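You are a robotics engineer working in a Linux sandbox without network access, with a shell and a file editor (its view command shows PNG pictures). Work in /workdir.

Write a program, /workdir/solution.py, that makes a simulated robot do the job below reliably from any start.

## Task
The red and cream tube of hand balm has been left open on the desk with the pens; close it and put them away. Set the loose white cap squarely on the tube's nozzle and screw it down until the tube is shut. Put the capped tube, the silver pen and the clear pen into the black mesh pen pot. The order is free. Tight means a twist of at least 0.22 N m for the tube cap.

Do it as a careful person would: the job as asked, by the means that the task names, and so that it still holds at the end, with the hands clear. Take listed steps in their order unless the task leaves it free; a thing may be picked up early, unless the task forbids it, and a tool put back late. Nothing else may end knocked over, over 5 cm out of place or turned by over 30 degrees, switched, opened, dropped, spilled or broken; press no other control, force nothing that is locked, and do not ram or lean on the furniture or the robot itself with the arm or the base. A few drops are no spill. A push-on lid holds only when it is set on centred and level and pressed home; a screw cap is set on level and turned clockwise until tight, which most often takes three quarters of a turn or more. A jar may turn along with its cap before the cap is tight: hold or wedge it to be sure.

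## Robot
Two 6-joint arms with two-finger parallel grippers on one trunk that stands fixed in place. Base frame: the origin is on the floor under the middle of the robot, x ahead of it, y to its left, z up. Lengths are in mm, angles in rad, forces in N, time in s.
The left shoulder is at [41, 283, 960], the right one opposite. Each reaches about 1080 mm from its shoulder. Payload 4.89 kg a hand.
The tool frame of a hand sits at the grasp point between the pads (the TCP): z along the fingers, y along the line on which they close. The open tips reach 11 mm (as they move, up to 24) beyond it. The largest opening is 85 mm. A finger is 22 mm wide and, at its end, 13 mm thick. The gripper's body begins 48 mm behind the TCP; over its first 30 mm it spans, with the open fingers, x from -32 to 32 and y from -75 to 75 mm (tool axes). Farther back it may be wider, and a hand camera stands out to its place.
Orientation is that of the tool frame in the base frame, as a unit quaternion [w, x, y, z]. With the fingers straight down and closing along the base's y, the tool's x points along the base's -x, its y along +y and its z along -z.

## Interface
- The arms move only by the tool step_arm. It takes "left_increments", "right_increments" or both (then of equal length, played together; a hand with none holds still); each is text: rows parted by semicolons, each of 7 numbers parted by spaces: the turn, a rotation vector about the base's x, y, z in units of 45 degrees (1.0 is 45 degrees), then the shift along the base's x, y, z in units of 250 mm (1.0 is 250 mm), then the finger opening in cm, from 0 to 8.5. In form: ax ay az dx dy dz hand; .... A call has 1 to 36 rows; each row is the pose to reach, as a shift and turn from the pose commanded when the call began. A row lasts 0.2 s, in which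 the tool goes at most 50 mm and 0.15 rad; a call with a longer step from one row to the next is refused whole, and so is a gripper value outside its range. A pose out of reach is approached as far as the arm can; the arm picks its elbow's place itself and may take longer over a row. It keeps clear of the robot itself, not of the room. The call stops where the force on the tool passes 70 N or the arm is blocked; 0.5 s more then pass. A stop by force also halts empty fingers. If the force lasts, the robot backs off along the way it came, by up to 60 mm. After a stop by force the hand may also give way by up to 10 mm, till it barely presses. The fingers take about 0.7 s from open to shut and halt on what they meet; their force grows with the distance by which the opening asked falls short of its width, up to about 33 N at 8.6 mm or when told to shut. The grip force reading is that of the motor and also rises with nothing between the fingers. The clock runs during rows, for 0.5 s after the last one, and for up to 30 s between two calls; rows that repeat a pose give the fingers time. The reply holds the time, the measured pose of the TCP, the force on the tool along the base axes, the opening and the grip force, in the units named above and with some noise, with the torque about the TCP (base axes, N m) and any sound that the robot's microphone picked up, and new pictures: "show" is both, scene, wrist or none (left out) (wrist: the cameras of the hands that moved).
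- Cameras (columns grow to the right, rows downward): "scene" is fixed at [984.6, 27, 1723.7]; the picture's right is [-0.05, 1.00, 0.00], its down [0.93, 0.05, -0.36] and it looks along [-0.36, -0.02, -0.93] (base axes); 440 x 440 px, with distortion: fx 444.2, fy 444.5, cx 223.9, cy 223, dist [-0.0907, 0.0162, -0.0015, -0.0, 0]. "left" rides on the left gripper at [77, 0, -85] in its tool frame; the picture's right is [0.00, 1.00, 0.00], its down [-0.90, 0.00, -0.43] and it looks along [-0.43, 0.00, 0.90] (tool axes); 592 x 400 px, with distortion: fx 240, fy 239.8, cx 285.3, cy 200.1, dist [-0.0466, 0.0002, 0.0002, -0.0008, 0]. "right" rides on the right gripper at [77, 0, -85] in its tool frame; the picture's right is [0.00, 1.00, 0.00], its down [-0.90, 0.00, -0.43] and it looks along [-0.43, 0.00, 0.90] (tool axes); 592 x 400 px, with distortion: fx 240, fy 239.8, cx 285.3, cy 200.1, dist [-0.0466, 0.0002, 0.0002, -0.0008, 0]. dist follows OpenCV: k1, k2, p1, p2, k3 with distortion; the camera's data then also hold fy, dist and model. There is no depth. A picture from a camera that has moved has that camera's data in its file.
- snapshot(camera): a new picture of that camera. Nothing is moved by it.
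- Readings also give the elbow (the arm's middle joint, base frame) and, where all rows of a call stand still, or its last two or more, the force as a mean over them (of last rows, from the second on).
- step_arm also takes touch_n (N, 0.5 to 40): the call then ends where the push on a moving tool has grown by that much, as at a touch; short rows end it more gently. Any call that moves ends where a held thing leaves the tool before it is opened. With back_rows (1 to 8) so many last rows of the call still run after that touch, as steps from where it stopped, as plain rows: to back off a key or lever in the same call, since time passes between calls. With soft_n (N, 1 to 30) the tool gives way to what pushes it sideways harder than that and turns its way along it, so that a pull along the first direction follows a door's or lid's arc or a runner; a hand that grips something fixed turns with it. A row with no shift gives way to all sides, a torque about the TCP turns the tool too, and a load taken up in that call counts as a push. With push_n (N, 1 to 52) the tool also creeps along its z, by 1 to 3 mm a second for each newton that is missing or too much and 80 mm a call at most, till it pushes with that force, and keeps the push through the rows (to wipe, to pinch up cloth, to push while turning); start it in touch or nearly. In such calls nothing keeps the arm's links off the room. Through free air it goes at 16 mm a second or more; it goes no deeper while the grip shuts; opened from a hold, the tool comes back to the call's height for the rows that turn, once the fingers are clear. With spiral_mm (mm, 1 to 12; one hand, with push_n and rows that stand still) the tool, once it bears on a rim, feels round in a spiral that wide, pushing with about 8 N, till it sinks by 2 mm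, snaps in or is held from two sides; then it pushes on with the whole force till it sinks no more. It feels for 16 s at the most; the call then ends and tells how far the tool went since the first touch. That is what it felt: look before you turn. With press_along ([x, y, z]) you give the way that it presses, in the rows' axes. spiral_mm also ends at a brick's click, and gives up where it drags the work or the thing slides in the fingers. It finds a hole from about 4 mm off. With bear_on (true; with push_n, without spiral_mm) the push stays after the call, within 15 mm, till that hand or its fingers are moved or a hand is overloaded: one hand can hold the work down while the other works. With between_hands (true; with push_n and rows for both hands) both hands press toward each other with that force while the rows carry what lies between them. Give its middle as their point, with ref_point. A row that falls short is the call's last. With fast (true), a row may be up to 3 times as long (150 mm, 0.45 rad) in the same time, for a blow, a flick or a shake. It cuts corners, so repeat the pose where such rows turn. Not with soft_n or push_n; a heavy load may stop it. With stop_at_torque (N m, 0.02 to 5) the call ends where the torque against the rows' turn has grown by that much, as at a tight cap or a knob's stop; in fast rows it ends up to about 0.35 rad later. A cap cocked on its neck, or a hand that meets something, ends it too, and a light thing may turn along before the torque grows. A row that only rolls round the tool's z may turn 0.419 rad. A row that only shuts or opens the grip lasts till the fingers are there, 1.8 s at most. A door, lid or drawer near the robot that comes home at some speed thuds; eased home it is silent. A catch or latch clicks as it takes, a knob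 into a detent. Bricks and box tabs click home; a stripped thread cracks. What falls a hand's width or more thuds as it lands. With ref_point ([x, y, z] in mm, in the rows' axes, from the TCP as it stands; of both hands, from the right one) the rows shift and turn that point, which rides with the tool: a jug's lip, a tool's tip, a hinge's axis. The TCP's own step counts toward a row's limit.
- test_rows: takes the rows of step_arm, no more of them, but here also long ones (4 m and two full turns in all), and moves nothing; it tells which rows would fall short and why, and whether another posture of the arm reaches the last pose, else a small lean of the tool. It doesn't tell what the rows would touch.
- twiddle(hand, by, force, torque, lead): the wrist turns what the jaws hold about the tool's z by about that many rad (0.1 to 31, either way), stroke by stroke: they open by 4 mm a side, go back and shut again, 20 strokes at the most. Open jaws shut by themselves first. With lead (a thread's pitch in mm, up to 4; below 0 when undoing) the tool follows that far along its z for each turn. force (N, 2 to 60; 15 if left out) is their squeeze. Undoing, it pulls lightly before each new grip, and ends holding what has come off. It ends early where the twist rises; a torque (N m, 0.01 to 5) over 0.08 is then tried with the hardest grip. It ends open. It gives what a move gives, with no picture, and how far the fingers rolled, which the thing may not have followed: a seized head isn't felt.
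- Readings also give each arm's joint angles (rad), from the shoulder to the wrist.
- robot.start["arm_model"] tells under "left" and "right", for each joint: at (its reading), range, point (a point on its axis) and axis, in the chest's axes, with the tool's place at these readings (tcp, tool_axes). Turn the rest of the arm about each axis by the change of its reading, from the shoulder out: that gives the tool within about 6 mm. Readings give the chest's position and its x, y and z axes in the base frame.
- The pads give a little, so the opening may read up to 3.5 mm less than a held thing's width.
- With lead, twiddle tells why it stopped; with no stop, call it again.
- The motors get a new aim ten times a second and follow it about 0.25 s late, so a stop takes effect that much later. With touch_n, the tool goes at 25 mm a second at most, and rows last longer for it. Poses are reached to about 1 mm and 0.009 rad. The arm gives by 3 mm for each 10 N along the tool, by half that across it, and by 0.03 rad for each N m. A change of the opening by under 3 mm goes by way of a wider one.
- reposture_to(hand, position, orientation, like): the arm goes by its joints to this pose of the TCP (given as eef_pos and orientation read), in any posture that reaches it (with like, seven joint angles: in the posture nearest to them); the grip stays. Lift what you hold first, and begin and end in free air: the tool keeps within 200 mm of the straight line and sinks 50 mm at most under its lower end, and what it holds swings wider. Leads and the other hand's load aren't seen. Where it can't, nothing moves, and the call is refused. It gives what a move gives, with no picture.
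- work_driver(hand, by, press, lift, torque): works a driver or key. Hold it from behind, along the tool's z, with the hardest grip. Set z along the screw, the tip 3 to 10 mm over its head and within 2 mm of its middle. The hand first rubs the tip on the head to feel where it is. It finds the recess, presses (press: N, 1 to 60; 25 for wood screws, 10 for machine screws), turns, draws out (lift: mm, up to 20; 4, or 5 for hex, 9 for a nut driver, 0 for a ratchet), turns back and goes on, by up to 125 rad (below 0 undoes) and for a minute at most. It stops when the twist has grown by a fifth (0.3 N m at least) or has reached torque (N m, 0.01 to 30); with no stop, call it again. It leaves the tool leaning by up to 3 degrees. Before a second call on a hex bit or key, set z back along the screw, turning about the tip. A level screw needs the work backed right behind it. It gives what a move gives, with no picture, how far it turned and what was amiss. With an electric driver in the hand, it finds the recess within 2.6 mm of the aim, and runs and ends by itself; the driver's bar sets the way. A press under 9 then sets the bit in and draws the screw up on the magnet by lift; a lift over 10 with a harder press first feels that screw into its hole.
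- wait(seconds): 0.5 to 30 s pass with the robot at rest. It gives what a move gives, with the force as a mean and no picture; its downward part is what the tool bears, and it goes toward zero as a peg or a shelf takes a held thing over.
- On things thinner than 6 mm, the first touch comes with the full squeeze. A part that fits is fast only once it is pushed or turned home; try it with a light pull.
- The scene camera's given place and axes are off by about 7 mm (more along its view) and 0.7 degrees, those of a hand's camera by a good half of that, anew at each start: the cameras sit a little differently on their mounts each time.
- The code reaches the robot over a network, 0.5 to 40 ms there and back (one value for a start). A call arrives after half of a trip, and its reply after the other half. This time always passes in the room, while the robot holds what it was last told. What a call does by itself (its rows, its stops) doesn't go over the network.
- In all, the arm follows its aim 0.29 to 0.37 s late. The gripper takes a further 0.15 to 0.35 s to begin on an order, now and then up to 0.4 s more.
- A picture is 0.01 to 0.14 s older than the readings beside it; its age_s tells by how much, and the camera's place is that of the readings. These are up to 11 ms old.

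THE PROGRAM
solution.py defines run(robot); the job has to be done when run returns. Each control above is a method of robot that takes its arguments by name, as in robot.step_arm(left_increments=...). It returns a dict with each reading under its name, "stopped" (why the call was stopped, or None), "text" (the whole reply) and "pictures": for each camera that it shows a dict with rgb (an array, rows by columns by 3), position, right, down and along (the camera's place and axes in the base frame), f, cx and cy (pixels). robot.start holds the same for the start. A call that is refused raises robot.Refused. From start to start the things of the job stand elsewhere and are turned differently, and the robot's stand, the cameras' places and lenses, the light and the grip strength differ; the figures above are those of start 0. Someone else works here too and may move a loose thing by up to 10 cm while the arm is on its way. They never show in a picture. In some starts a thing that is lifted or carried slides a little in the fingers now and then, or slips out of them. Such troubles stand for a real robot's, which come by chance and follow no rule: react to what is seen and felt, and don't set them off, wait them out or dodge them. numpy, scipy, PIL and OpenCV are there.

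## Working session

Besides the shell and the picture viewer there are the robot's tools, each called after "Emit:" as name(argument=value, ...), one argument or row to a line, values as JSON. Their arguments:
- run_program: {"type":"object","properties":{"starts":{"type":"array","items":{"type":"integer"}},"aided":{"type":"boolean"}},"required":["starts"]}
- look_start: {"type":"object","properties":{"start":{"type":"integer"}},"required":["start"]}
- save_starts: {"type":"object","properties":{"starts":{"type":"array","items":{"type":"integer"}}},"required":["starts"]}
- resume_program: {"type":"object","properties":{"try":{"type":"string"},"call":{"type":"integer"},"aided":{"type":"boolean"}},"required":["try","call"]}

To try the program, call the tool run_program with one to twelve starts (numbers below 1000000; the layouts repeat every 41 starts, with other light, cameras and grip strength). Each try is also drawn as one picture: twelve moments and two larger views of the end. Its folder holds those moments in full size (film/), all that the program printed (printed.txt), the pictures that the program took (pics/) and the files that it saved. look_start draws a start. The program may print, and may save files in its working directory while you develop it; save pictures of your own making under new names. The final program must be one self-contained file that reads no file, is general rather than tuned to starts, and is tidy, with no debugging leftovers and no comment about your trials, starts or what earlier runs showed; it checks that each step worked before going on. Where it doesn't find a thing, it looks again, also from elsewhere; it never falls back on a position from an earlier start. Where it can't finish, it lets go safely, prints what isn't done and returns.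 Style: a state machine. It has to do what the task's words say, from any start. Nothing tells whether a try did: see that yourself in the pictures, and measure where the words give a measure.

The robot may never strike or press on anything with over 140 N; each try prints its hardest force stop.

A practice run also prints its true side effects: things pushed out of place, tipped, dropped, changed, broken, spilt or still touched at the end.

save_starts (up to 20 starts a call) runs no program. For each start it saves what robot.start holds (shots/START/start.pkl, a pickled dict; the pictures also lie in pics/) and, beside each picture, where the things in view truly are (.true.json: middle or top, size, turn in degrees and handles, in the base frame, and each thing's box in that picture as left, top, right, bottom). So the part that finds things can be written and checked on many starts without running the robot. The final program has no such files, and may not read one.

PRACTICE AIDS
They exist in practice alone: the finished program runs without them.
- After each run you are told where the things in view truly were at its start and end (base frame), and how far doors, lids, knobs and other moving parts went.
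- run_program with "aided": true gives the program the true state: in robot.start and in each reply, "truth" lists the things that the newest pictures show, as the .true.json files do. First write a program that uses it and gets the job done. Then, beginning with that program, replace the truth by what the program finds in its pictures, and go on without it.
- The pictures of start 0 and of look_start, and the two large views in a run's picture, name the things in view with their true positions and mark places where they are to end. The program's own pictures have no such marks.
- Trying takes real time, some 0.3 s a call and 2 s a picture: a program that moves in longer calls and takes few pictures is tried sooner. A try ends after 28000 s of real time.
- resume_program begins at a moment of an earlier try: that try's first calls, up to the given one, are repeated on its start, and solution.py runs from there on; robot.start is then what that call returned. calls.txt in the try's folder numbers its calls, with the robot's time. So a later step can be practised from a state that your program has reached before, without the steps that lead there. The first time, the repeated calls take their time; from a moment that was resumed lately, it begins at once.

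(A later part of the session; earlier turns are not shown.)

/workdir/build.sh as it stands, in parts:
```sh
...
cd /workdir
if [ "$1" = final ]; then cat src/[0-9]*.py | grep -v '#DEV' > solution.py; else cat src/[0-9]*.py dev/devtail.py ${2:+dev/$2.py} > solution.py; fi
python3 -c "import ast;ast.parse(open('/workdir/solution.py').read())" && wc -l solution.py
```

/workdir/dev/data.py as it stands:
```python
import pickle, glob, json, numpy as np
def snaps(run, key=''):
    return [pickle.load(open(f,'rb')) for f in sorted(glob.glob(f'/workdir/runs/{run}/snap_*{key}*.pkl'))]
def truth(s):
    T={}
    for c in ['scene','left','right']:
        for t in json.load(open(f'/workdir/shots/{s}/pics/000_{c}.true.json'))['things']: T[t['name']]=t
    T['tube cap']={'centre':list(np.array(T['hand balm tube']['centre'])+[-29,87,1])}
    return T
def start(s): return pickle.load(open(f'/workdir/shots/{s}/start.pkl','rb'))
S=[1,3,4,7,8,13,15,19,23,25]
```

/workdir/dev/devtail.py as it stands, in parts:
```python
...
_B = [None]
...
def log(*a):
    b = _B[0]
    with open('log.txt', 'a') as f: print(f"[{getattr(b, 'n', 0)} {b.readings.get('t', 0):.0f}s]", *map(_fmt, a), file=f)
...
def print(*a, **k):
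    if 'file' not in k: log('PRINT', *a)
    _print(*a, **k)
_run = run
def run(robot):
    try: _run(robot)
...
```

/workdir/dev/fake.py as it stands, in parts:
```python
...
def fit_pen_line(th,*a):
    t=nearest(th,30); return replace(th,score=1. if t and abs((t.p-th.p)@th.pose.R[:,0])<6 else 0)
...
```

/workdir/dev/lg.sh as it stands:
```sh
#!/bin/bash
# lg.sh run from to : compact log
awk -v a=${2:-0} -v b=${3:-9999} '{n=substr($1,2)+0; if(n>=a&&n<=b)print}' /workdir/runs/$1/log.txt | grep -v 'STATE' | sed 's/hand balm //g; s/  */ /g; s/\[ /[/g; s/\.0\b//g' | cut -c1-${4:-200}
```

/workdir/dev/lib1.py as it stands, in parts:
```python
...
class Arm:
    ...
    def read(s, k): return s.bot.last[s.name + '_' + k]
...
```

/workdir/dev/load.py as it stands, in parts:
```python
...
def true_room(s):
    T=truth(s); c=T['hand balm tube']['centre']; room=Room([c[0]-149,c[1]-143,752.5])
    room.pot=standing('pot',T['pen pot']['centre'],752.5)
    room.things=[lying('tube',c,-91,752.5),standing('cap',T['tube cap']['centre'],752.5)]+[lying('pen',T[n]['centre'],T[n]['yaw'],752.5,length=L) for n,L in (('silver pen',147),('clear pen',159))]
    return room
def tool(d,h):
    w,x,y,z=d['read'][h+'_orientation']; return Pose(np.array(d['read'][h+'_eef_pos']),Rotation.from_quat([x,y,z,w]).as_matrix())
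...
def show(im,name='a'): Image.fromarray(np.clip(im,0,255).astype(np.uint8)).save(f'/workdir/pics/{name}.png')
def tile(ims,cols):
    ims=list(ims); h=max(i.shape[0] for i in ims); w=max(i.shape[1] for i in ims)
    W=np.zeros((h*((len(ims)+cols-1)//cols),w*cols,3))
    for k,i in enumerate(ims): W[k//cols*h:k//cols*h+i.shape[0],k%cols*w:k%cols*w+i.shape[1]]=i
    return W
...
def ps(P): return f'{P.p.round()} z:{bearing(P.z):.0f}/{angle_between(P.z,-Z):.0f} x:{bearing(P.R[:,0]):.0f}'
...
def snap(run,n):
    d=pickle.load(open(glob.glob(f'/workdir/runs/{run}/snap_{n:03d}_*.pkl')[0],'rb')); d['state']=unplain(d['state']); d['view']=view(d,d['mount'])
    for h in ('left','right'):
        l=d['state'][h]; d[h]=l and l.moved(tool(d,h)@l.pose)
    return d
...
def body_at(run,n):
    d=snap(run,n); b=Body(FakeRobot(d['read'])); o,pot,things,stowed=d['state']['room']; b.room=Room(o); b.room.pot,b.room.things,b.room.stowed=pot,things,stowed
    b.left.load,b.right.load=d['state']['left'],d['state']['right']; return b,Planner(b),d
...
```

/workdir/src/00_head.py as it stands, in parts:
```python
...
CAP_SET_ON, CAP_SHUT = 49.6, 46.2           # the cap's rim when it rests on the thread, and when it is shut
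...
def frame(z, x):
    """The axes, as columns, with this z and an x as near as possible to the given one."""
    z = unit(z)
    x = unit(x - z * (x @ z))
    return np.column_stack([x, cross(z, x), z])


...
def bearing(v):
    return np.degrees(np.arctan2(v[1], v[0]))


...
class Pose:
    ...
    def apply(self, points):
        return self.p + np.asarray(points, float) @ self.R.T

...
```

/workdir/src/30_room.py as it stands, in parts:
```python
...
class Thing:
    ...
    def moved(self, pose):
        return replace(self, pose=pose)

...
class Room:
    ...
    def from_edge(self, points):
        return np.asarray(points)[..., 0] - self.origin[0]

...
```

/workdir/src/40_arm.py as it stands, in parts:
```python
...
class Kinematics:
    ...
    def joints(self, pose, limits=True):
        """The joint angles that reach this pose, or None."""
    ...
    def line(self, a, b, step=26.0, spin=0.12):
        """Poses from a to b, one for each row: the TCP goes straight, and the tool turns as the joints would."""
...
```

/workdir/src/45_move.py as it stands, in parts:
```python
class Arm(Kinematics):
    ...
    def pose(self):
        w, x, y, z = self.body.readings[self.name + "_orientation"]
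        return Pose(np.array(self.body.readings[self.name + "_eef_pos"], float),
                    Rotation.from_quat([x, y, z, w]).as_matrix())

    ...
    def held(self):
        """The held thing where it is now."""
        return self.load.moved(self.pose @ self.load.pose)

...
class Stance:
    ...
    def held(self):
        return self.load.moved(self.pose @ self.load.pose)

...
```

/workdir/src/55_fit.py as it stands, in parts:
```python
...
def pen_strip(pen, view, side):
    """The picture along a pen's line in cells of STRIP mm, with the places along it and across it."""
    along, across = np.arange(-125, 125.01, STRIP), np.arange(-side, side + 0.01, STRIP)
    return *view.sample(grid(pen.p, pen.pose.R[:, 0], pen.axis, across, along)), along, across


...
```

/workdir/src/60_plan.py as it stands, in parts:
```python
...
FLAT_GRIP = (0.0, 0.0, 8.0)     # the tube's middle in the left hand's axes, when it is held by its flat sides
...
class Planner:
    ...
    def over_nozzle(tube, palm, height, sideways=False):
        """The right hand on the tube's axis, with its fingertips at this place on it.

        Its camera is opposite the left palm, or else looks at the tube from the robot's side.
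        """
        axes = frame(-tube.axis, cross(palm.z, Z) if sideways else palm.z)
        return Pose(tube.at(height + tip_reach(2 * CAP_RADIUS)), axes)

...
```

Emit:
run_program(
  starts=[25,2,21,22],
  aided=true,
)

```text
start 25: the program ran to its end; ended at 712 s after 278 calls; force stops 0; side effects: none; picture: runs/020_start25/film.png
truly, at the start (base frame, mm): hand balm tube middle [899.0, 93.0, 759.0], turned -1.0 degrees; pen pot middle [916.0, -81.0, 802.0], turned -161.0 degrees; silver pen middle [1043.0, -40.0, 758.0], turned -142.0 degrees; clear pen middle [1012.0, 131.0, 758.0], turned -80.0 degrees
truly, at the end (base frame, mm): hand balm tube middle [862.0, -87.0, 799.0], turned -55.0 degrees; pen pot middle [878.0, -84.0, 802.0], turned -159.0 degrees; silver pen middle [902.0, -91.0, 824.0], turned -18.0 degrees; clear pen middle [896.0, -64.0, 830.0], turned 47.0 degrees
truly, parts that move: volume knob turns from 0 (shut) to 270 (open) degrees: 0 at the start, 0 to 0 on the way, 0 at the end; mic gain knob turns from 0 (shut) to 270 (open) degrees: 0 at the start, 0 to 0 on the way, 0 at the end; line gain knob turns from 0 (shut) to 270 (open) degrees: 0 at the start, 0 to 0 on the way, 0 at the end; monitor screen turns from 0 (shut) to 16 (open) degrees: -0 at the start, -0 to -0 on the way, -0 at the end; monitor dimmer button slides from 0 (shut) to 2 (open) mm: -0 at the start, -0 to -0 on the way, -0 at the end; mouse click button slides from 0 (shut) to 1 (open) mm: -0 at the start, -0 to -0 on the way, -0 at the end; laptop second ctrl key slides from 0 (shut) to 1 (open) mm: -0 at the start, -0 to -0 on the way, -0 at the end; silver pen button slides from 0 (shut) to 4 (open) mm: -0 at the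 start, -0 to -0 on the way, -0 at the end
Done: the shut tube and both pens are in the pot.

start 2: the program ran to its end; ended at 1202 s after 480 calls; force stops 0; side effects: balm on the floor; balm/cap on the floor; picture: runs/020_start2/film.png
truly, at the start (base frame, mm): hand balm tube middle [849.0, 93.0, 759.0], turned -1.0 degrees; pen pot middle [801.0, -143.0, 802.0], turned -121.0 degrees; silver pen middle [920.0, -58.0, 758.0], turned -90.0 degrees; clear pen middle [1003.0, -29.0, 758.0], turned 36.0 degrees; bench side speaker level knob middle [961.0, -462.0, 970.0], turned to 135.0 degrees (shut 0.0, open 270.0); grey laptop lid middle [857.0, -450.0, 770.0], turned to -0.0 degrees (shut 0.0, open 105.0); grey laptop middle [858.0, -451.0, 759.0], turned -147.0 degrees; tube cap middle [820.0, 180.0, 760.0], turned -90.0 degrees
truly, at the end (base frame, mm): hand balm tube middle [477.0, 327.0, 6.0], turned -38.0 degrees; pen pot middle [801.0, -147.0, 802.0], turned -121.0 degrees; silver pen middle [801.0, -154.0, 816.0], turned -59.0 degrees; clear pen middle [797.0, -120.0, 830.0], turned 108.0 degrees
truly, parts that move: bench side speaker level knob turns from 0 (shut) to 270 (open) degrees: 135 at the start, 135 to 135 on the way, 135 at the end; grey laptop lid turns from 0 (shut) to 105 (open) degrees: -0 at the start, -0 to -0 on the way, -0 at the end; volume knob turns from 0 (shut) to 270 (open) degrees: 0 at the start, 0 to 0 on the way, 0 at the end; mic gain knob turns from 0 (shut) to 270 (open) degrees: 0 at the start, 0 to 0 on the way, 0 at the end; line gain knob turns from 0 (shut) to 270 (open) degrees: 0 at the start, 0 to 0 on the way, 0 at the end; monitor screen turns from 0 (shut) to 16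 (open) degrees: -0 at the start, -0 to -0 on the way, -0 at the end; mouse click button slides from 0 (shut) to 1 (open) mm: -0 at the start, -0 to -0 on the way, -0 at the end; monitor dimmer button slides from 0 (shut) to 2 (open) mm: -0 at the start, -0 to -0 on the way, -0 at the end
Setback: the left hand was stopped: stopped in row 7 (left hand): the held thing left the tool; the commanded pose is now the measured one.
Setback: the right hand was stopped: stopped in row 8 (right hand): the held thing left the tool; the commanded pose is now the measured one.
Setback: the right hand was stopped: stopped in row 16 (right hand): the held thing left the tool; the commanded pose is now the measured one.
Setback: a close look shows no pen where one seemed to be.
Setback: a close look shows no pen where one seemed to be.
Setback: a close look shows no pen where one seemed to be.
Not done: the tube is not shut; the tube is not in the pot.

start 21: the program ran to its end; ended at 946 s after 431 calls; force stops 0; side effects: none; picture: runs/020_start21/film.png
truly, at the start (base frame, mm): hand balm tube middle [849.0, 93.0, 759.0], turned -1.0 degrees; pen pot middle [808.0, -42.0, 802.0], turned 8.0 degrees; silver pen middle [975.0, 6.0, 758.0], turned 49.0 degrees; clear pen middle [936.0, 186.0, 758.0], turned -94.0 degrees
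truly, at the end (base frame, mm): hand balm tube middle [795.0, -48.0, 799.0], turned -81.0 degrees; pen pot middle [808.0, -42.0, 802.0], turned 8.0 degrees; silver pen middle [833.0, -50.0, 825.0], turned -21.0 degrees; clear pen middle [830.0, -26.0, 831.0], turned 33.0 degrees
truly, parts that move: volume knob turns from 0 (shut) to 270 (open) degrees: 0 at the start, 0 to 0 on the way, 0 at the end; mic gain knob turns from 0 (shut) to 270 (open) degrees: 0 at the start, 0 to 0 on the way, 0 at the end; line gain knob turns from 0 (shut) to 270 (open) degrees: 0 at the start, 0 to 0 on the way, 0 at the end; monitor screen turns from 0 (shut) to 16 (open) degrees: -0 at the start, -0 to -0 on the way, -0 at the end; monitor dimmer button slides from 0 (shut) to 2 (open) mm: -0 at the start, -0 to -0 on the way, -0 at the end; bench side speaker power button slides from 0 (shut) to 2 (open) mm: -0 at the start, -0 to -0 on the way, -0 at the end; mouse click button slides from 0 (shut) to 1 (open) mm: -0 at the start, -0 to -0 on the way, -0 at the end; laptop second ctrl key slides from 0 (shut) to 1 (open) mm: -0 at the start, -0 to -0 on the way, -0 at the end
Setback: the right hand fell short of its aim.
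Setback: the left hand was stopped: stopped in row 7 (left hand): the held thing left the tool; the commanded pose is now the measured one.
Setback: the right hand was stopped: stopped in row 10 (right hand): the held thing left the tool; the commanded pose is now the measured one.
Setback: the left hand was stopped: stopped in row 7 (left hand): the held thing left the tool; the commanded pose is now the measured one.
Setback: a close look shows no pen where one seemed to be.
Done: the shut tube and both pens are in the pot.

start 22: the program ran to its end; ended at 1397 s after 609 calls; force stops 0; side effects: none; picture: runs/020_start22/film.png
truly, at the start (base frame, mm): hand balm tube middle [849.0, 93.0, 759.0], turned -1.0 degrees; pen pot middle [770.0, 10.0, 802.0], turned 8.0 degrees; silver pen middle [997.0, -26.0, 758.0], turned -75.0 degrees; clear pen middle [1005.0, 78.0, 758.0], turned 175.0 degrees; tube cap middle [820.0, 180.0, 760.0], turned -90.0 degrees
truly, at the end (base frame, mm): hand balm tube middle [766.0, 5.0, 798.0], turned -46.0 degrees; pen pot middle [770.0, 10.0, 802.0], turned 8.0 degrees; silver pen middle [775.0, -16.0, 825.0], turned -40.0 degrees; clear pen middle [755.0, 35.0, 831.0], turned 119.0 degrees; clear pen button middle [752.0, 41.0, 909.0], slid to -0.0 (shut 0.0, open 4.0)
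truly, parts that move: volume knob turns from 0 (shut) to 270 (open) degrees: 0 at the start, 0 to 0 on the way, 0 at the end; mic gain knob turns from 0 (shut) to 270 (open) degrees: 0 at the start, 0 to 0 on the way, 0 at the end; line gain knob turns from 0 (shut) to 270 (open) degrees: 0 at the start, 0 to 0 on the way, 0 at the end; monitor screen turns from 0 (shut) to 16 (open) degrees: -0 at the start, -0 to -0 on the way, -0 at the end; monitor dimmer button slides from 0 (shut) to 2 (open) mm: -0 at the start, -0 to -0 on the way, -0 at the end; bench side speaker power button slides from 0 (shut) to 2 (open) mm: -0 at the start, -0 to -0 on the way, -0 at the end; mouse click button slides from 0 (shut) to 1 (open) mm: -0 at the start, -0 to -0 on the way, -0 at the end; laptop second ctrl key slides from 0 (shut) to 1 (open) mm: -0 at the start, -0 to -0 on the way, -0 at the end
Setback: the left hand was stopped: stopped in row 8 (left hand): the held thing left the tool; the commanded pose is now the measured one.
Setback: the right hand was stopped: stopped in row 10 (right hand): the held thing left the tool; the commanded pose is now the measured one.
Setback: the right hand was stopped: stopped in row 11 (right hand): the held thing left the tool; the commanded pose is now the measured one.
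Setback: the right hand was stopped: stopped in row 7 (right hand): the held thing left the tool; the commanded pose is now the measured one.
Setback: the cap can't be reached.
Setback: the right hand was stopped: stopped in row 8 (right hand): the held thing left the tool; the commanded pose is now the measured one.
Setback: the left hand was stopped: stopped in row 7 (left hand): the held thing left the tool; the commanded pose is now the measured one.
Setback: a close look shows no pen where one seemed to be.
Done: the shut tube and both pens are in the pot.
```

```bash
cd /workdir/dev; cat /tmp/mc_a.txt | cut -c1-200; ./lg.sh 020_start2 0 330 150 | grep -v "again\|touch\|grip\|call\|pre \|in hand" | sed -n '2,40p'; python3 rep.py 020_start2 0 330 | grep -v "in left err\|in right err" | cut -c1-200
```

```text
65 ok   99s calls 429 slips 25 hits 0 nudges 0 shifts 24 pot 0 {} 
69 ok   34s calls 126 slips 4 hits 0 nudges 0 shifts 3 pot 0 {} 
75 ok   70s calls 226 slips 11 hits 0 nudges 0 shifts 7 pot 0 {} 
1 ok   20s calls 93 slips 0 hits 0 nudges 0 shifts 2 pot 50 {} 
5 ok   28s calls 99 slips 0 hits 0 nudges 0 shifts 2 pot 0 {'a close look shows no pen where on': 1} 
9 ok   28s calls 107 slips 0 hits 0 nudges 0 shifts 3 pot 27 {} 
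15 ok   16s calls 68 slips 0 hits 0 nudges 0 shifts 0 pot 66 {} 
91 ok   22s calls 94 slips 0 hits 0 nudges 0 shifts 2 pot 28 {} 
93 ok   36s calls 110 slips 0 hits 0 nudges 0 shifts 3 pot 0 {'a close look shows no pen where on': 1} 
95 ok   23s calls 95 slips 0 hits 0 nudges 0 shifts 2 pot 0 {} 
97 ok   28s calls 95 slips 0 hits 0 nudges 0 shifts 2 pot 35 {} 
99 ok   29s calls 107 slips 0 hits 0 nudges 0 shifts 3 pot 0 {} 
101 ok   21s calls 106 slips 0 hits 0 nudges 0 shifts 3 pot 0 {} 
103 ok   15s calls 81 slips 0 hits 0 nudges 0 shifts 1 pot 24 {} 
105 ok   13s calls 67 slips 0 hits 0 nudges 0 shifts 0 pot 0 {} 
107 ok   21s calls 95 slips 0 hits 0 nudges 0 shifts 2 pot 0 {} 
109 ok   66s calls 106 slips 0 hits 0 nudges 0 shifts 3 pot 36 {} 
111 ok   33s calls 109 slips 0 hits 0 nudges 0 shifts 3 pot 47 {} 
113 ok   23s calls 94 slips 0 hits 0 nudges 0 shifts 2 pot 28 {} 
[29 54s] seen <pot [802. -144. 753.3] ax 0/0 s 0.70> <tube [847.6 90. 759.6] ax -92/82 s 0.84> <cap [818.6 178. 760.8] ax 0/0 s 1.00> <pen [995.5 -34.
[31 79s] cap <cap [819.6 178.8 760.8] ax 0/0 s 1.00> <cap [819.6 178.8 760.8] ax 0/0 s 1.00> [(1, np.float64(0.99), np.float32(-0.01))] tube:[849, 93,
[31 79s] shift left ([819.6 178.8 775.2] z -0/0 x 90) ([777. 125. 775.2] z 0/0 x 90)
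[52 117s] seen <pot [801.7 -144.3 753.3] ax 0/0 s 0.72> <tube [847.7 90. 759.6] ax -92/82 s 0.83> <cap [775.6 124.6 760.8] ax 0/0 s 1.00> <pen [995.5 
[54 126s] cap <cap [776.7 125.7 760.8] ax 0/0 s 1.00> <cap [776.7 125.7 760.8] ax 0/0 s 1.00> [(1, np.float64(0.99), np.float32(-0.01)), (1, np.float6
[66 146s] PRINT Setback: the left hand was stopped: stopped in row 7 (left hand): the held thing left the tool; the commanded pose is now the measured
[71 156s] seen <pot [801.8 -144. 753.3] ax 0/0 s 0.71> <tube [850.3 89. 759.6] ax -89/82 s 0.87> <cap [775.6 124.6 760.8] ax 0/0 s 1.00> <pen [995.5 -
[73 165s] cap <cap [776.8 125.9 760.8] ax 0/0 s 1.00> <cap [776.8 125.9 760.8] ax 0/0 s 1.00> [(1, np.float64(0.99), np.float32(-0.01)), (1, np.float6
[84 184s] capping ([778.9 291.2 823.9] z -49/14 x -50) ([776.8 125.9 775.2] z -180/0 x -120) ([842. 100. 838.3] z -107/80 x -107) ([827.2 51.8 948.9] 
[111 236s] set True 49.51 tube:[839, 88, 818]t16 tube cap:[834, 72, 873]t16 [-0.4, -0.2, 1.4]
[113 264s] twiddle the twist at the wrist rose to the torque asked for 5.66 4 27.60 tube:[839, 88, 817]t16 tube cap:[834, 74, 869]t16
[118 271s] rim 45.40 0.96 [-0.4 0.1 52.9]
[129 302s] twiddle the twist at the wrist rose to the torque asked for 0.02 2 15.20 tube:[840, 92, 834]t16 tube cap:[836, 78, 886]t16
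[136 316s] stow right ([779.1 -152.4 881.9] z 19/11 x 110) 103.00
[137 319s] PRINT Setback: the right hand was stopped: stopped in row 8 (right hand): the held thing left the tool; the commanded pose is now the measu
[158 377s] seen <pot [801.5 -144.4 753.3] ax 0/0 s 0.69> <pen [995.5 -34.9 757.8] ax 36/90 s 0.45 L153> <pen [918.6 -68.1 757.8] ax 88/90 s 0.45 L153>
[161 385s] pen <pen [919.6 -62.2 757.8] ax -90/90 s 1.00 L148> -0.6228535
[161 385s] shift right ([919.7 -47.1 778.8] z 90/12 x 90) ([880.9 14.5 778.8] z 75/12 x 75)
[200 486s] seen <pot [801.7 -144.3 753.3] ax 0/0 s 0.74> <pen [995.5 -34.9 757.8] ax 36/90 s 0.45 L153> <pen [875.9 -2.2 757.8] ax 76/90 s 0.44 L153> 
[203 495s] pen <pen [877.7 0.5 757.8] ax -105/90 s 1.00 L148> -0.9291388
[203 495s] take right ([865.2 -45.4 779.3] z 75/18 x 75)
[219 526s] stow right ([807.5 -153.6 882.3] z -61/61 x 120) 110.00
[223 531s] pot <pot [801.7 -144.3 753.3] ax 0/0 s 0.74> <pot [800.4 -144. 753.3] ax 0/0 s 0.71> [0.8, 0.55, 0.86]
[224 535s] PRINT Setback: the right hand was stopped: stopped in row 16 (right hand): the held thing left the tool; the commanded pose is now the meas
[245 591s] seen <pot [800.9 -145.1 753.3] ax 0/0 s 0.71> <pen [995.5 -34.9 757.8] ax 36/90 s 0.45 L153> <pen [1002.8 -203.3 757.8] ax 76/90 s 0.44 L15
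[248 600s] pen <pen [1004.9 -28.7 757.8] ax 36/90 s 1.00 L161> 1.7034099
[248 600s] shift right ([981.5 -45.7 779.5] z 36/22 x -144) ([927. -78.9 779.5] z 90/22 x -90)
[289 707s] seen <pot [800.9 -145.1 753.3] ax 0/0 s 0.69> <pen [926.8 -36.7 757.8] ax 92/90 s 0.44 L153> <pen [1002.2 -205.7 757.8] ax 76/90 s 0.44 L15
[292 716s] pen <pen [926.9 -50.2 757.8] ax 90/90 s 1.00 L160> 1.4402273
[292 716s] take left ([926.6 6.5 779.5] z -90/26 x -90)
[303 739s] stow left ([777.6 -123.7 895.8] z 35/59 x -124) 110.00
[308 746s] pot <pot [800.9 -145.1 753.3] ax 0/0 s 0.69> <pot [800.7 -145. 753.3] ax 0/0 s 0.73> [0.68, 1, 0]
[310 754s] lowered [-0. 0.3 -0.2]
1 s tube@[849  93 759]y-1t82; pot@[ 801 -143  802]y-121t0; silver@[920 -58 758]y-90t0; clear@[1003  -29  758]y36t0; cap@[820 180 760]y-90t0
54 l cap@[777 127 760]y-90t0
142 s tube@[477 327   6]y-38t83
184 s silver@[879   4 758]y-105t0
230 s silver@[ 803 -150  816]y-63t68
273 s clear@[927 -51 758]y90t0
315 s pot@[ 801 -147  802]y-121t0; silver@[ 801 -154  816]y-59t71; clear@[ 797 -120  830]y108t85
```

View /workdir/runs/020_start2/film.png

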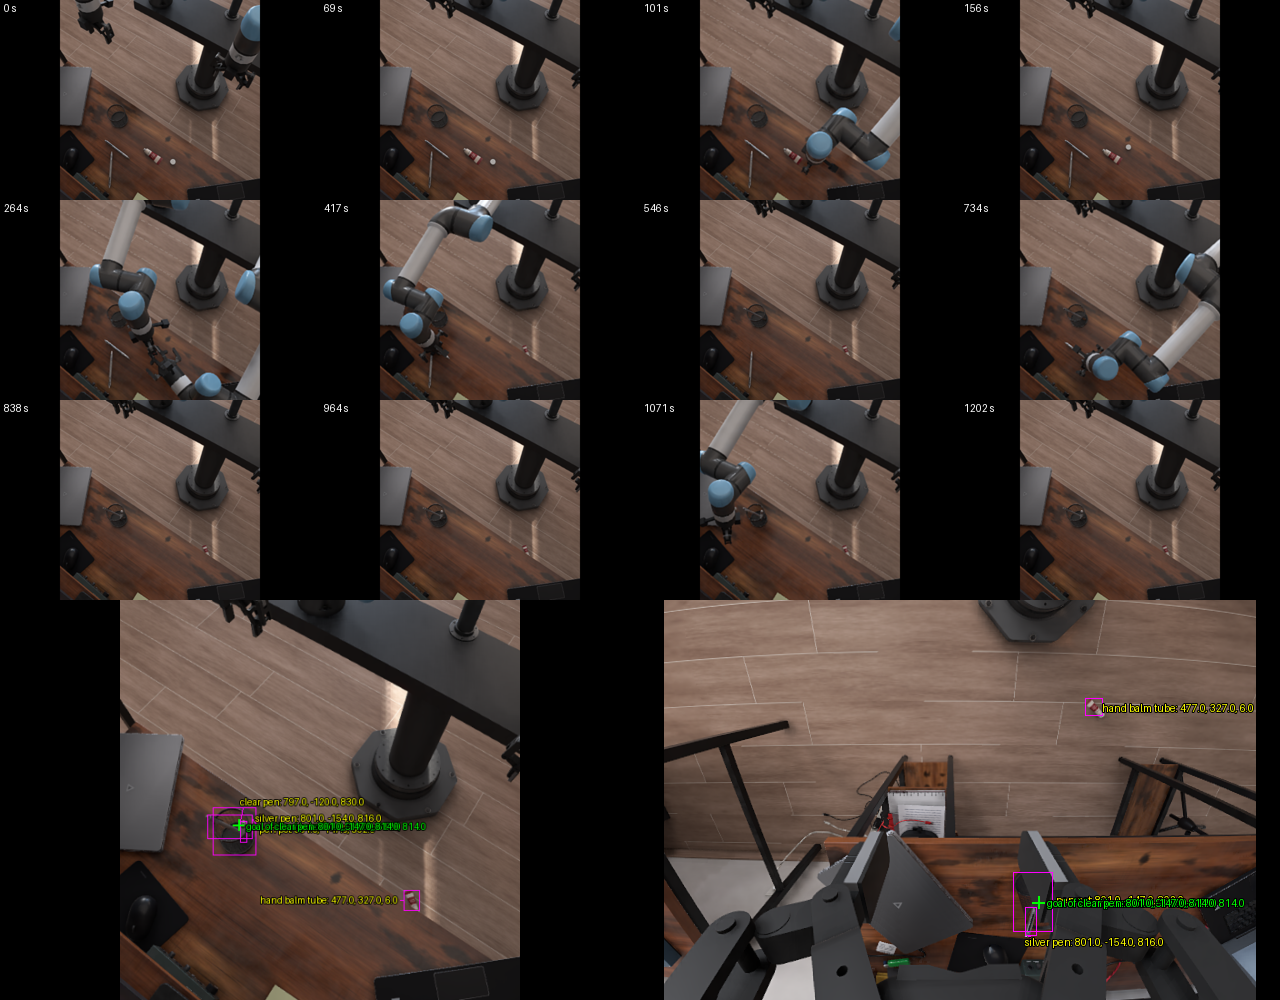

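```bash
cd /workdir/dev; ./lg.sh 020_start22 0 420 170 | grep -v "again\|touch\|grip\|call\|pre \|in hand\|twiddle\|pot <pot" | sed 's/<pen[^>]*>//g; s/<pot[^>]*>//; s/\[(1, np.*//; s/\[(-1, np.*//; s/; the commanded.*//; s/Setback: the \w* hand was stopped: //' | sed -n '2,44p' | cut -c1-140; python3 rep.py 020_start22 0 420 | grep -v "in left err\|in right err" | cut -c1-200
```

```text
[30 71s] seen  <tube [848.2 92.4 758.3] ax -92/82 s 0.85> <cap [818.9 181.6 759.5] ax 0/0 s 1.00> <pen [999. -35.6 756.5] ax 104/90 
[32 80s] cap <cap [819. 180.7 759.5] ax 0/0 s 1.00> <cap [819. 180.7 759.5] ax 0/0 s 1.00> 
[32 80s] shift left ([819. 180.7 773.9] z -0/0 x 90) ([752. 153. 773.9] z 0/0 x 90)
[52 117s] seen  <tube [848.2 92.4 758.3] ax -92/82 s 0.85> <cap [750.2 152.7 759.5] ax 0/0 s 0.92> <pen [999. -35.6 756.5] ax 104/90
[54 126s] cap <cap [750.3 152.1 759.5] ax 0/0 s 1.00> <cap [750.3 152.1 759.5] ax 0/0 s 1.00> 
[65 145s] capping ([779. 294.4 823.7] z -50/14 x -50) ([750.3 152.1 773.9] z -180/0 x -120) ([842. 150. 837.] z -98/80 x -98) ([835.4 99. 94
[66 150s] PRINT stopped in row 8 (left hand): the held thing left the tool
[71 159s] seen  <tube [813.6 176.8 758.3] ax -97/82 s 0.87> <cap [750.2 152.7 759.5] ax 0/0 s 0.92> <pen [999. -35.6 756.5] ax 104/90
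[73 168s] cap <cap [750.3 152.3 759.5] ax 0/0 s 1.00> <cap [750.3 152.3 759.5] ax 0/0 s 1.00> 
[86 189s] capping ([779.2 294.7 824.1] z -50/14 x -50) ([750.3 152.3 773.9] z -180/0 x -120) ([842. 150. 837.] z -98/80 x -98) ([835. 98.5 9
[102 221s] PRINT stopped in row 10 (right hand): the held thing left the tool
[114 248s] seen  <tube [832.6 265.7 758.3] ax -60/82 s 0.85> <cap [786.2 159.2 759.5] ax 0/0 s 1.00> <pen [999. -35.6 756.5] ax 104/
[116 257s] cap <cap [786.6 158.1 759.5] ax 0/0 s 1.00> <cap [786.6 158.1 759.5] ax -90/180 s 1.00> 
[116 257s] shift left ([795.3 163.2 776.2] z -150/35 x 30) ([787.5 169.6 774.1] z 30/55 x 30)
[139 301s] seen  <tube [832.6 265.7 758.3] ax -60/82 s 0.85> <cap [805.7 181.2 764. ] ax 27/90 s 1.00> <pen [999. -35.6 756.5] ax 10
[141 310s] cap <cap [805.5 181.1 764. ] ax 30/90 s 1.00> None 
[143 314s] cap <cap [806.1 180.3 764. ] ax 30/90 s 0.95> <cap [806.1 180.3 764. ] ax 30/90 s 0.95> 
[143 314s] shift left ([818.7 187.6 776.2] z -150/35 x 30) ([741.4 146.9 774.1] z 30/55 x 30)
[166 365s] seen  <tube [832.5 265.7 758.3] ax -60/82 s 0.86> <cap [750.1 154.8 759.5] ax 0/0 s 0.95> <pen [999. -35.6 756.5] ax 104/
[168 374s] cap <cap [750.5 154.1 759.5] ax 0/0 s 1.00> <cap [750.5 154.1 759.5] ax 0/0 s 1.00> 
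[182 397s] capping ([778.8 294.8 824. ] z -50/14 x -50) ([750.5 154.1 773.9] z -180/0 x -120) ([842. 150. 837.] z -98/80 x -98) ([835. 98.8 
[198 426s] PRINT stopped in row 11 (right hand): the held thing left the tool
[210 453s] seen  <tube [832.2 266.9 758.3] ax -60/82 s 0.82> <cap [781.2 132.2 759.5] ax 0/0 s 1.00> <pen [999. -35.6 756.5] ax 104/
[212 462s] cap <cap [781.3 131.4 759.5] ax 0/0 s 1.00> <cap [781.3 131.4 759.5] ax -90/180 s 1.00> 
[212 462s] shift left ([790. 136.5 776.2] z -150/35 x 30) ([787.5 169.6 774.1] z 30/55 x 30)
[234 506s] seen  <tube [832.1 266.9 758.3] ax -60/82 s 0.84> <cap [801.4 177.9 764. ] ax 25/90 s 1.00> <pen [999. -35.6 756.5] ax 10
[237 517s] pen  -0.52981305
[237 517s] shift left ([983.3 22.6 777.3] z -76/40 x 104) ([927. 6.3 777.3] z -90/40 x 90)
[259 565s] seen  <tube [832.1 266.9 758.3] ax -60/82 s 0.84> <cap [801.4 177.9 764. ] ax 25/90 s 1.00> <pen [927.5 -53.7 756.5] ax 9
[263 576s] pen  -1.003531
[263 576s] take right ([929.3 -96.8 778.2] z 92/26 x 92)
[277 602s] stow right ([773.2 2.3 883.2] z -61/53 x 121) 110.00
[278 604s] PRINT stopped in row 7 (right hand): the held thing left the tool
[284 615s] seen  <tube [832.2 266.9 758.3] ax -60/82 s 0.84> <cap [801.4 177.9 764. ] ax 25/90 s 1.00> <pen [920.1 -56.4 756.5] ax 9
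[287 625s] pen  -1.1919038
[287 625s] take right ([921.2 -101.6 778.2] z 92/26 x 92)
[299 649s] stow right ([773.9 2.1 884.3] z -60/53 x 120) 110.00
[306 663s] lowered [-0.4 -0.2 0.3]
[310 672s] seen  <tube [832.1 266.9 758.3] ax -60/82 s 0.86> <cap [801.4 177.9 764. ] ax 25/90 s 1.00> <pen [1010.4 78. 756.5] ax 176
[314 684s] pen  0.5534251
[314 684s] take left ([945. 84.1 778.2] z -5/26 x 175)
[325 703s] stow left ([739.6 21.7 895.2] z 55/59 x 76) 110.00
[332 718s] lowered [-0.2 0.8 1.2]
1 s tube@[849  93 759]y-1t82; pot@[770  10 802]y8t0; silver@[997 -26 758]y-75t0; clear@[1005   78  758]y175t0; cap@[820 180 760]y-90t0
54 l cap@[751 151 760]y-89t0
71 s tube@[815 176 759]y-6t82
114 s tube@[832 265 759]y30t82
116 l cap@[788 157 760]y80t180
141 l cap@[806 180 765]y120t90
168 l cap@[752 153 760]y167t0
210 s tube@[832 266 759]y30t82
212 l cap@[782 130 760]y-131t180
237 r cap@[802 176 765]y-64t90
259 s silver@[929 -44 758]y-88t0
284 s silver@[921 -48 758]y-88t0
310 s silver@[780 -12 824]y-63t75
336 s clear@[756  33 831]y119t85
361 l cap@[753 153 760]y-11t0
```

```bash
cd /workdir/dev; ./lg.sh 020_start21 0 460 170 | grep -v "again\|touch\|grip\|call\|pre \|in hand\|twiddle\|pot <pot" | sed 's/<pot[^>]*>//; s/\[(1, np.*//; s/\[(-1, np.*//; s/; the commanded.*//; s/Setback: the \w* hand was stopped: //' | grep -B3 -A1 PRINT | cut -c1-170; python3 rep.py 020_start21 0 460 | grep -v "in left err\|in right err" | cut -c1-200
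```

```text
[69 149s] capping ([778.2 294.6 824. ] z -49/14 x -50) ([778.2 127.3 775.1] z -180/0 x -120) ([842. 150. 838.1] z -98/80 x -98) ([836.2 99.8 949.5] z 83/16 x 172)
[97 200s] set True 49.10 tube:[839, 137, 820]t16 tube cap:[838, 121, 875]t16 [-0.6, 0.3, 0.2]
[104 234s] rim 45.07 0.95 [-0.7 0.2 52.6]
[110 245s] PRINT Setback: the right hand fell short of its aim.
[125 279s] seen  <tube [814. 155.9 759.4] ax -98/82 s 0.94> <pen [936.5 170.1 757.6] ax 84/90 s 0.45 L153> <pen [979.1 14. 757.6] ax
[138 303s] PRINT stopped in row 7 (left hand): the held thing left the tool
[143 313s] seen  <tube [818.3 159.8 759.4] ax -97/82 s 0.94> <pen [936.5 170.1 757.6] ax 84/90 s 0.45 L153> <pen [979.1 14. 757.6] a
[175 376s] rim 46.55 0.94 [-0.8 3.4 54. ]
[181 388s] PRINT stopped in row 10 (right hand): the held thing left the tool
[189 406s] seen  <tube [866.6 103.2 759.4] ax -53/82 s 0.93> <pen [936.8 172.6 757.6] ax 84/90 s 0.45 L153> <pen [979.1 14. 757.6] a
[204 434s] PRINT stopped in row 7 (left hand): the held thing left the tool
[210 445s] seen  <tube [839.4 130.6 759.4] ax -47/82 s 0.92> <pen [936.5 170.1 757.6] ax 84/90 s 0.45 L153> <pen [974.3 4.9 757.6] 
--
[399 870s] pen None None
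[402 875s] pen None None
[404 878s] pen None None
[404 878s] PRINT Setback: a close look shows no pen where one seemed to be.
[410 889s] seen  []
[427 931s] seen  []
[431 946s] PRINT Done: the shut tube and both pens are in the pot.
1 s tube@[849  93 759]y-1t82; pot@[808 -42 802]y8t0; silver@[975   6 758]y49t0; clear@[936 186 758]y-94t0
5 l cap@[820 180 760]y-90t0
56 l cap@[777 128 760]y-106t0
125 s tube@[814 157 759]y-7t82
127 l cap@[807 104 766]y-23t82
143 s tube@[818 161 759]y-7t82
145 l cap@[811 108 766]y-23t82
189 s tube@[865 105 759]y37t82
192 l cap@[897  62 766]y19t82
210 s tube@[837 132 759]y43t82
212 l cap@[874  93 766]y25t82
272 s tube@[795 -48 799]y-81t11
276 l cap@[785 -49 851]y-157t11
296 s clear@[929 206 758]y-105t0
322 s clear@[830 -26 831]y33t79
349 s silver@[877 152 758]y61t0
377 s silver@[833 -50 825]y-21t87
```

```bash
cd /workdir/dev; python3 - <<'E'
s=open('devtail.py').read()
s=s.replace("""    return r
def _view2""","""    if 'left the tool' in (r.get('stopped') or ''):
        for a in (self.left, self.right):
            if a.load and a.name in r['stopped']: log('SLIP', a.held, f'seam {bearing(a.held.pose.R[:, 0]):.0f} edge {self.room.from_edge(a.held.p):.0f} high {a.held.p[2] - self.room.desk:.0f}')
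    return r
def _view2""")
s=s.replace("""    if 'file' not in k: log('PRINT', *a)
""","""    if 'file' not in k: log('PRINT', *a)
    if 'file' not in k and 'fell short' in a[0]: log('TEXT', _B[0].reply['text'][:700].replace('\\n', ' | '))
""")
open('devtail.py','w').write(s)
E
./lg.sh 020_start21 104 112 250; ./lg.sh 020_start21 378 400 250;  ./lg.sh 020_start2 330 480 250 | grep seen | head -3; sed -n 104,112p ../runs/020_start21/calls.txt
cat > t41.py <<'E'
from load import *
b,P,d=body_at('020_start21',104); L,R=b.left,b.right
print(ps(L.pose),ps(R.pose),R.joints(R.pose),d['read']['right_joint angles'])
tube=L.held
flat = tube.moved(Pose(L.pose.apply(FLAT_GRIP), frame(tube.axis, L.pose.z)))
a=P.over_nozzle(tube,L.pose,CAP_SHUT+5,True); g=P.over_nozzle(flat,L.pose,CAP_SHUT+5)
for p in [a]+R.line(a,g)[3::4]+[g]: print(ps(p),R.joints(p,limits=False))
E
python3 t41.py
```

```text
[104 234s] tube in hand <tube [-15.4 -0.6 17.8] ax 0/85 s 0.87> ([-15.6 -0.7 17.9] z -1/93 x -91) 0.88
[104 234s] rim 45.07 0.95 [-0.7 0.2 52.6]
[108 242s] grip 23.90
[110 245s] PRINT Setback: the right hand fell short of its aim.
[395 859s] seen <pot [808.9 -42.4 753.1] ax 0/0 s 0.90> <pen [1002.2 -202.7 757.6] ax 76/90 s 0.43 L153> []
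[399 870s] pen None None
[331 809s] seen <pot [801. -147.9 753.3] ax 0/0 s 0.72> <pen [1002.2 -205.7 757.8] ax 76/90 s 0.44 L153> ['tube', 'cap']
[361 883s] seen <pot [801.1 -147.8 753.3] ax 0/0 s 0.72> ['tube', 'cap']
[379 934s] seen <pot [801. -147.9 753.3] ax 0/0 s 0.71> <pen [1002.2 -205.7 757.8] ax 76/90 s 0.44 L153> ['tube', 'cap']
104 233.6 s snapshot
105 237.8 s step_arm
106 238.6 s step_arm
107 240.0 s step_arm
108 242.2 s step_arm
109 243.8 s step_arm
110 245.0 s step_arm
111 246.6 s wait
112 248.1 s step_arm
[841. 150. 838.] z:-98/80 x:-98 [837. 114. 896.] z:84/15 x:-98 [ 0.4   1.25  0.26  1.64  1.35 -1.02] [0.401, 1.244, 0.0, 0.272, 1.649, 1.347, -1.018]
[837. 117. 893.] z:82/15 x:172 [0.41 1.25 0.27 1.66 1.35 0.56]
[837. 119. 897.] z:82/15 x:-163 [0.41 1.26 0.23 1.63 1.35 0.11]
[837. 121. 902.] z:82/15 x:-137 [ 0.41  1.28  0.18  1.6   1.35 -0.34]
[837. 123. 907.] z:82/15 x:-111 [ 0.41  1.31  0.11  1.56  1.35 -0.78]
[838. 124. 909.] z:82/15 x:-98 [ 0.41  1.34  0.05  1.52  1.35 -1.01]
```

```bash
cd /workdir/dev; cat > t41.py <<'E'
from load import *
ims=[]
for run,ns in (('020_start21',(399,402,404)),('020_start2',(334,337,339))):
  fs=[int(f.split('snap_')[1][:3]) for f in sorted(glob.glob(f'/workdir/runs/{run}/snap_*right*'))+sorted(glob.glob(f'/workdir/runs/{run}/snap_*left*'))]
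  for n in [n for n in fs if ns[0]-2<=n<=ns[0]+9][:3]:
    d=snap(run,n); pens=[t for t in d['state']['room'][2] if t.kind=='pen']
    if not pens: continue
    pen=pens[0]; v=d['view']; desk=d['state']['room'][0][2]
    p2=fit_pen_line(fit_pen_line(pen,v,desk,9.),v,desk,3.); print(run,n,p2.score,p2.p)
    ims.append(np.clip(pen_strip(p2,v,30.)[0]*1.6,0,255))
show(tile(ims,2))
E
python3 t41.py
```

```text
020_start21 399 0.0 [1010.91 -204.89  757.65]
020_start21 402 0.0 [1009.94 -204.65  757.65]
020_start21 404 0.0 [1010.91 -204.89  757.65]
020_start2 335 0.0 [1010.91 -207.89  757.79]
020_start2 337 0.0 [1008.47 -207.38  757.79]
020_start2 339 0.0 [1010.91 -207.89  757.79]
```

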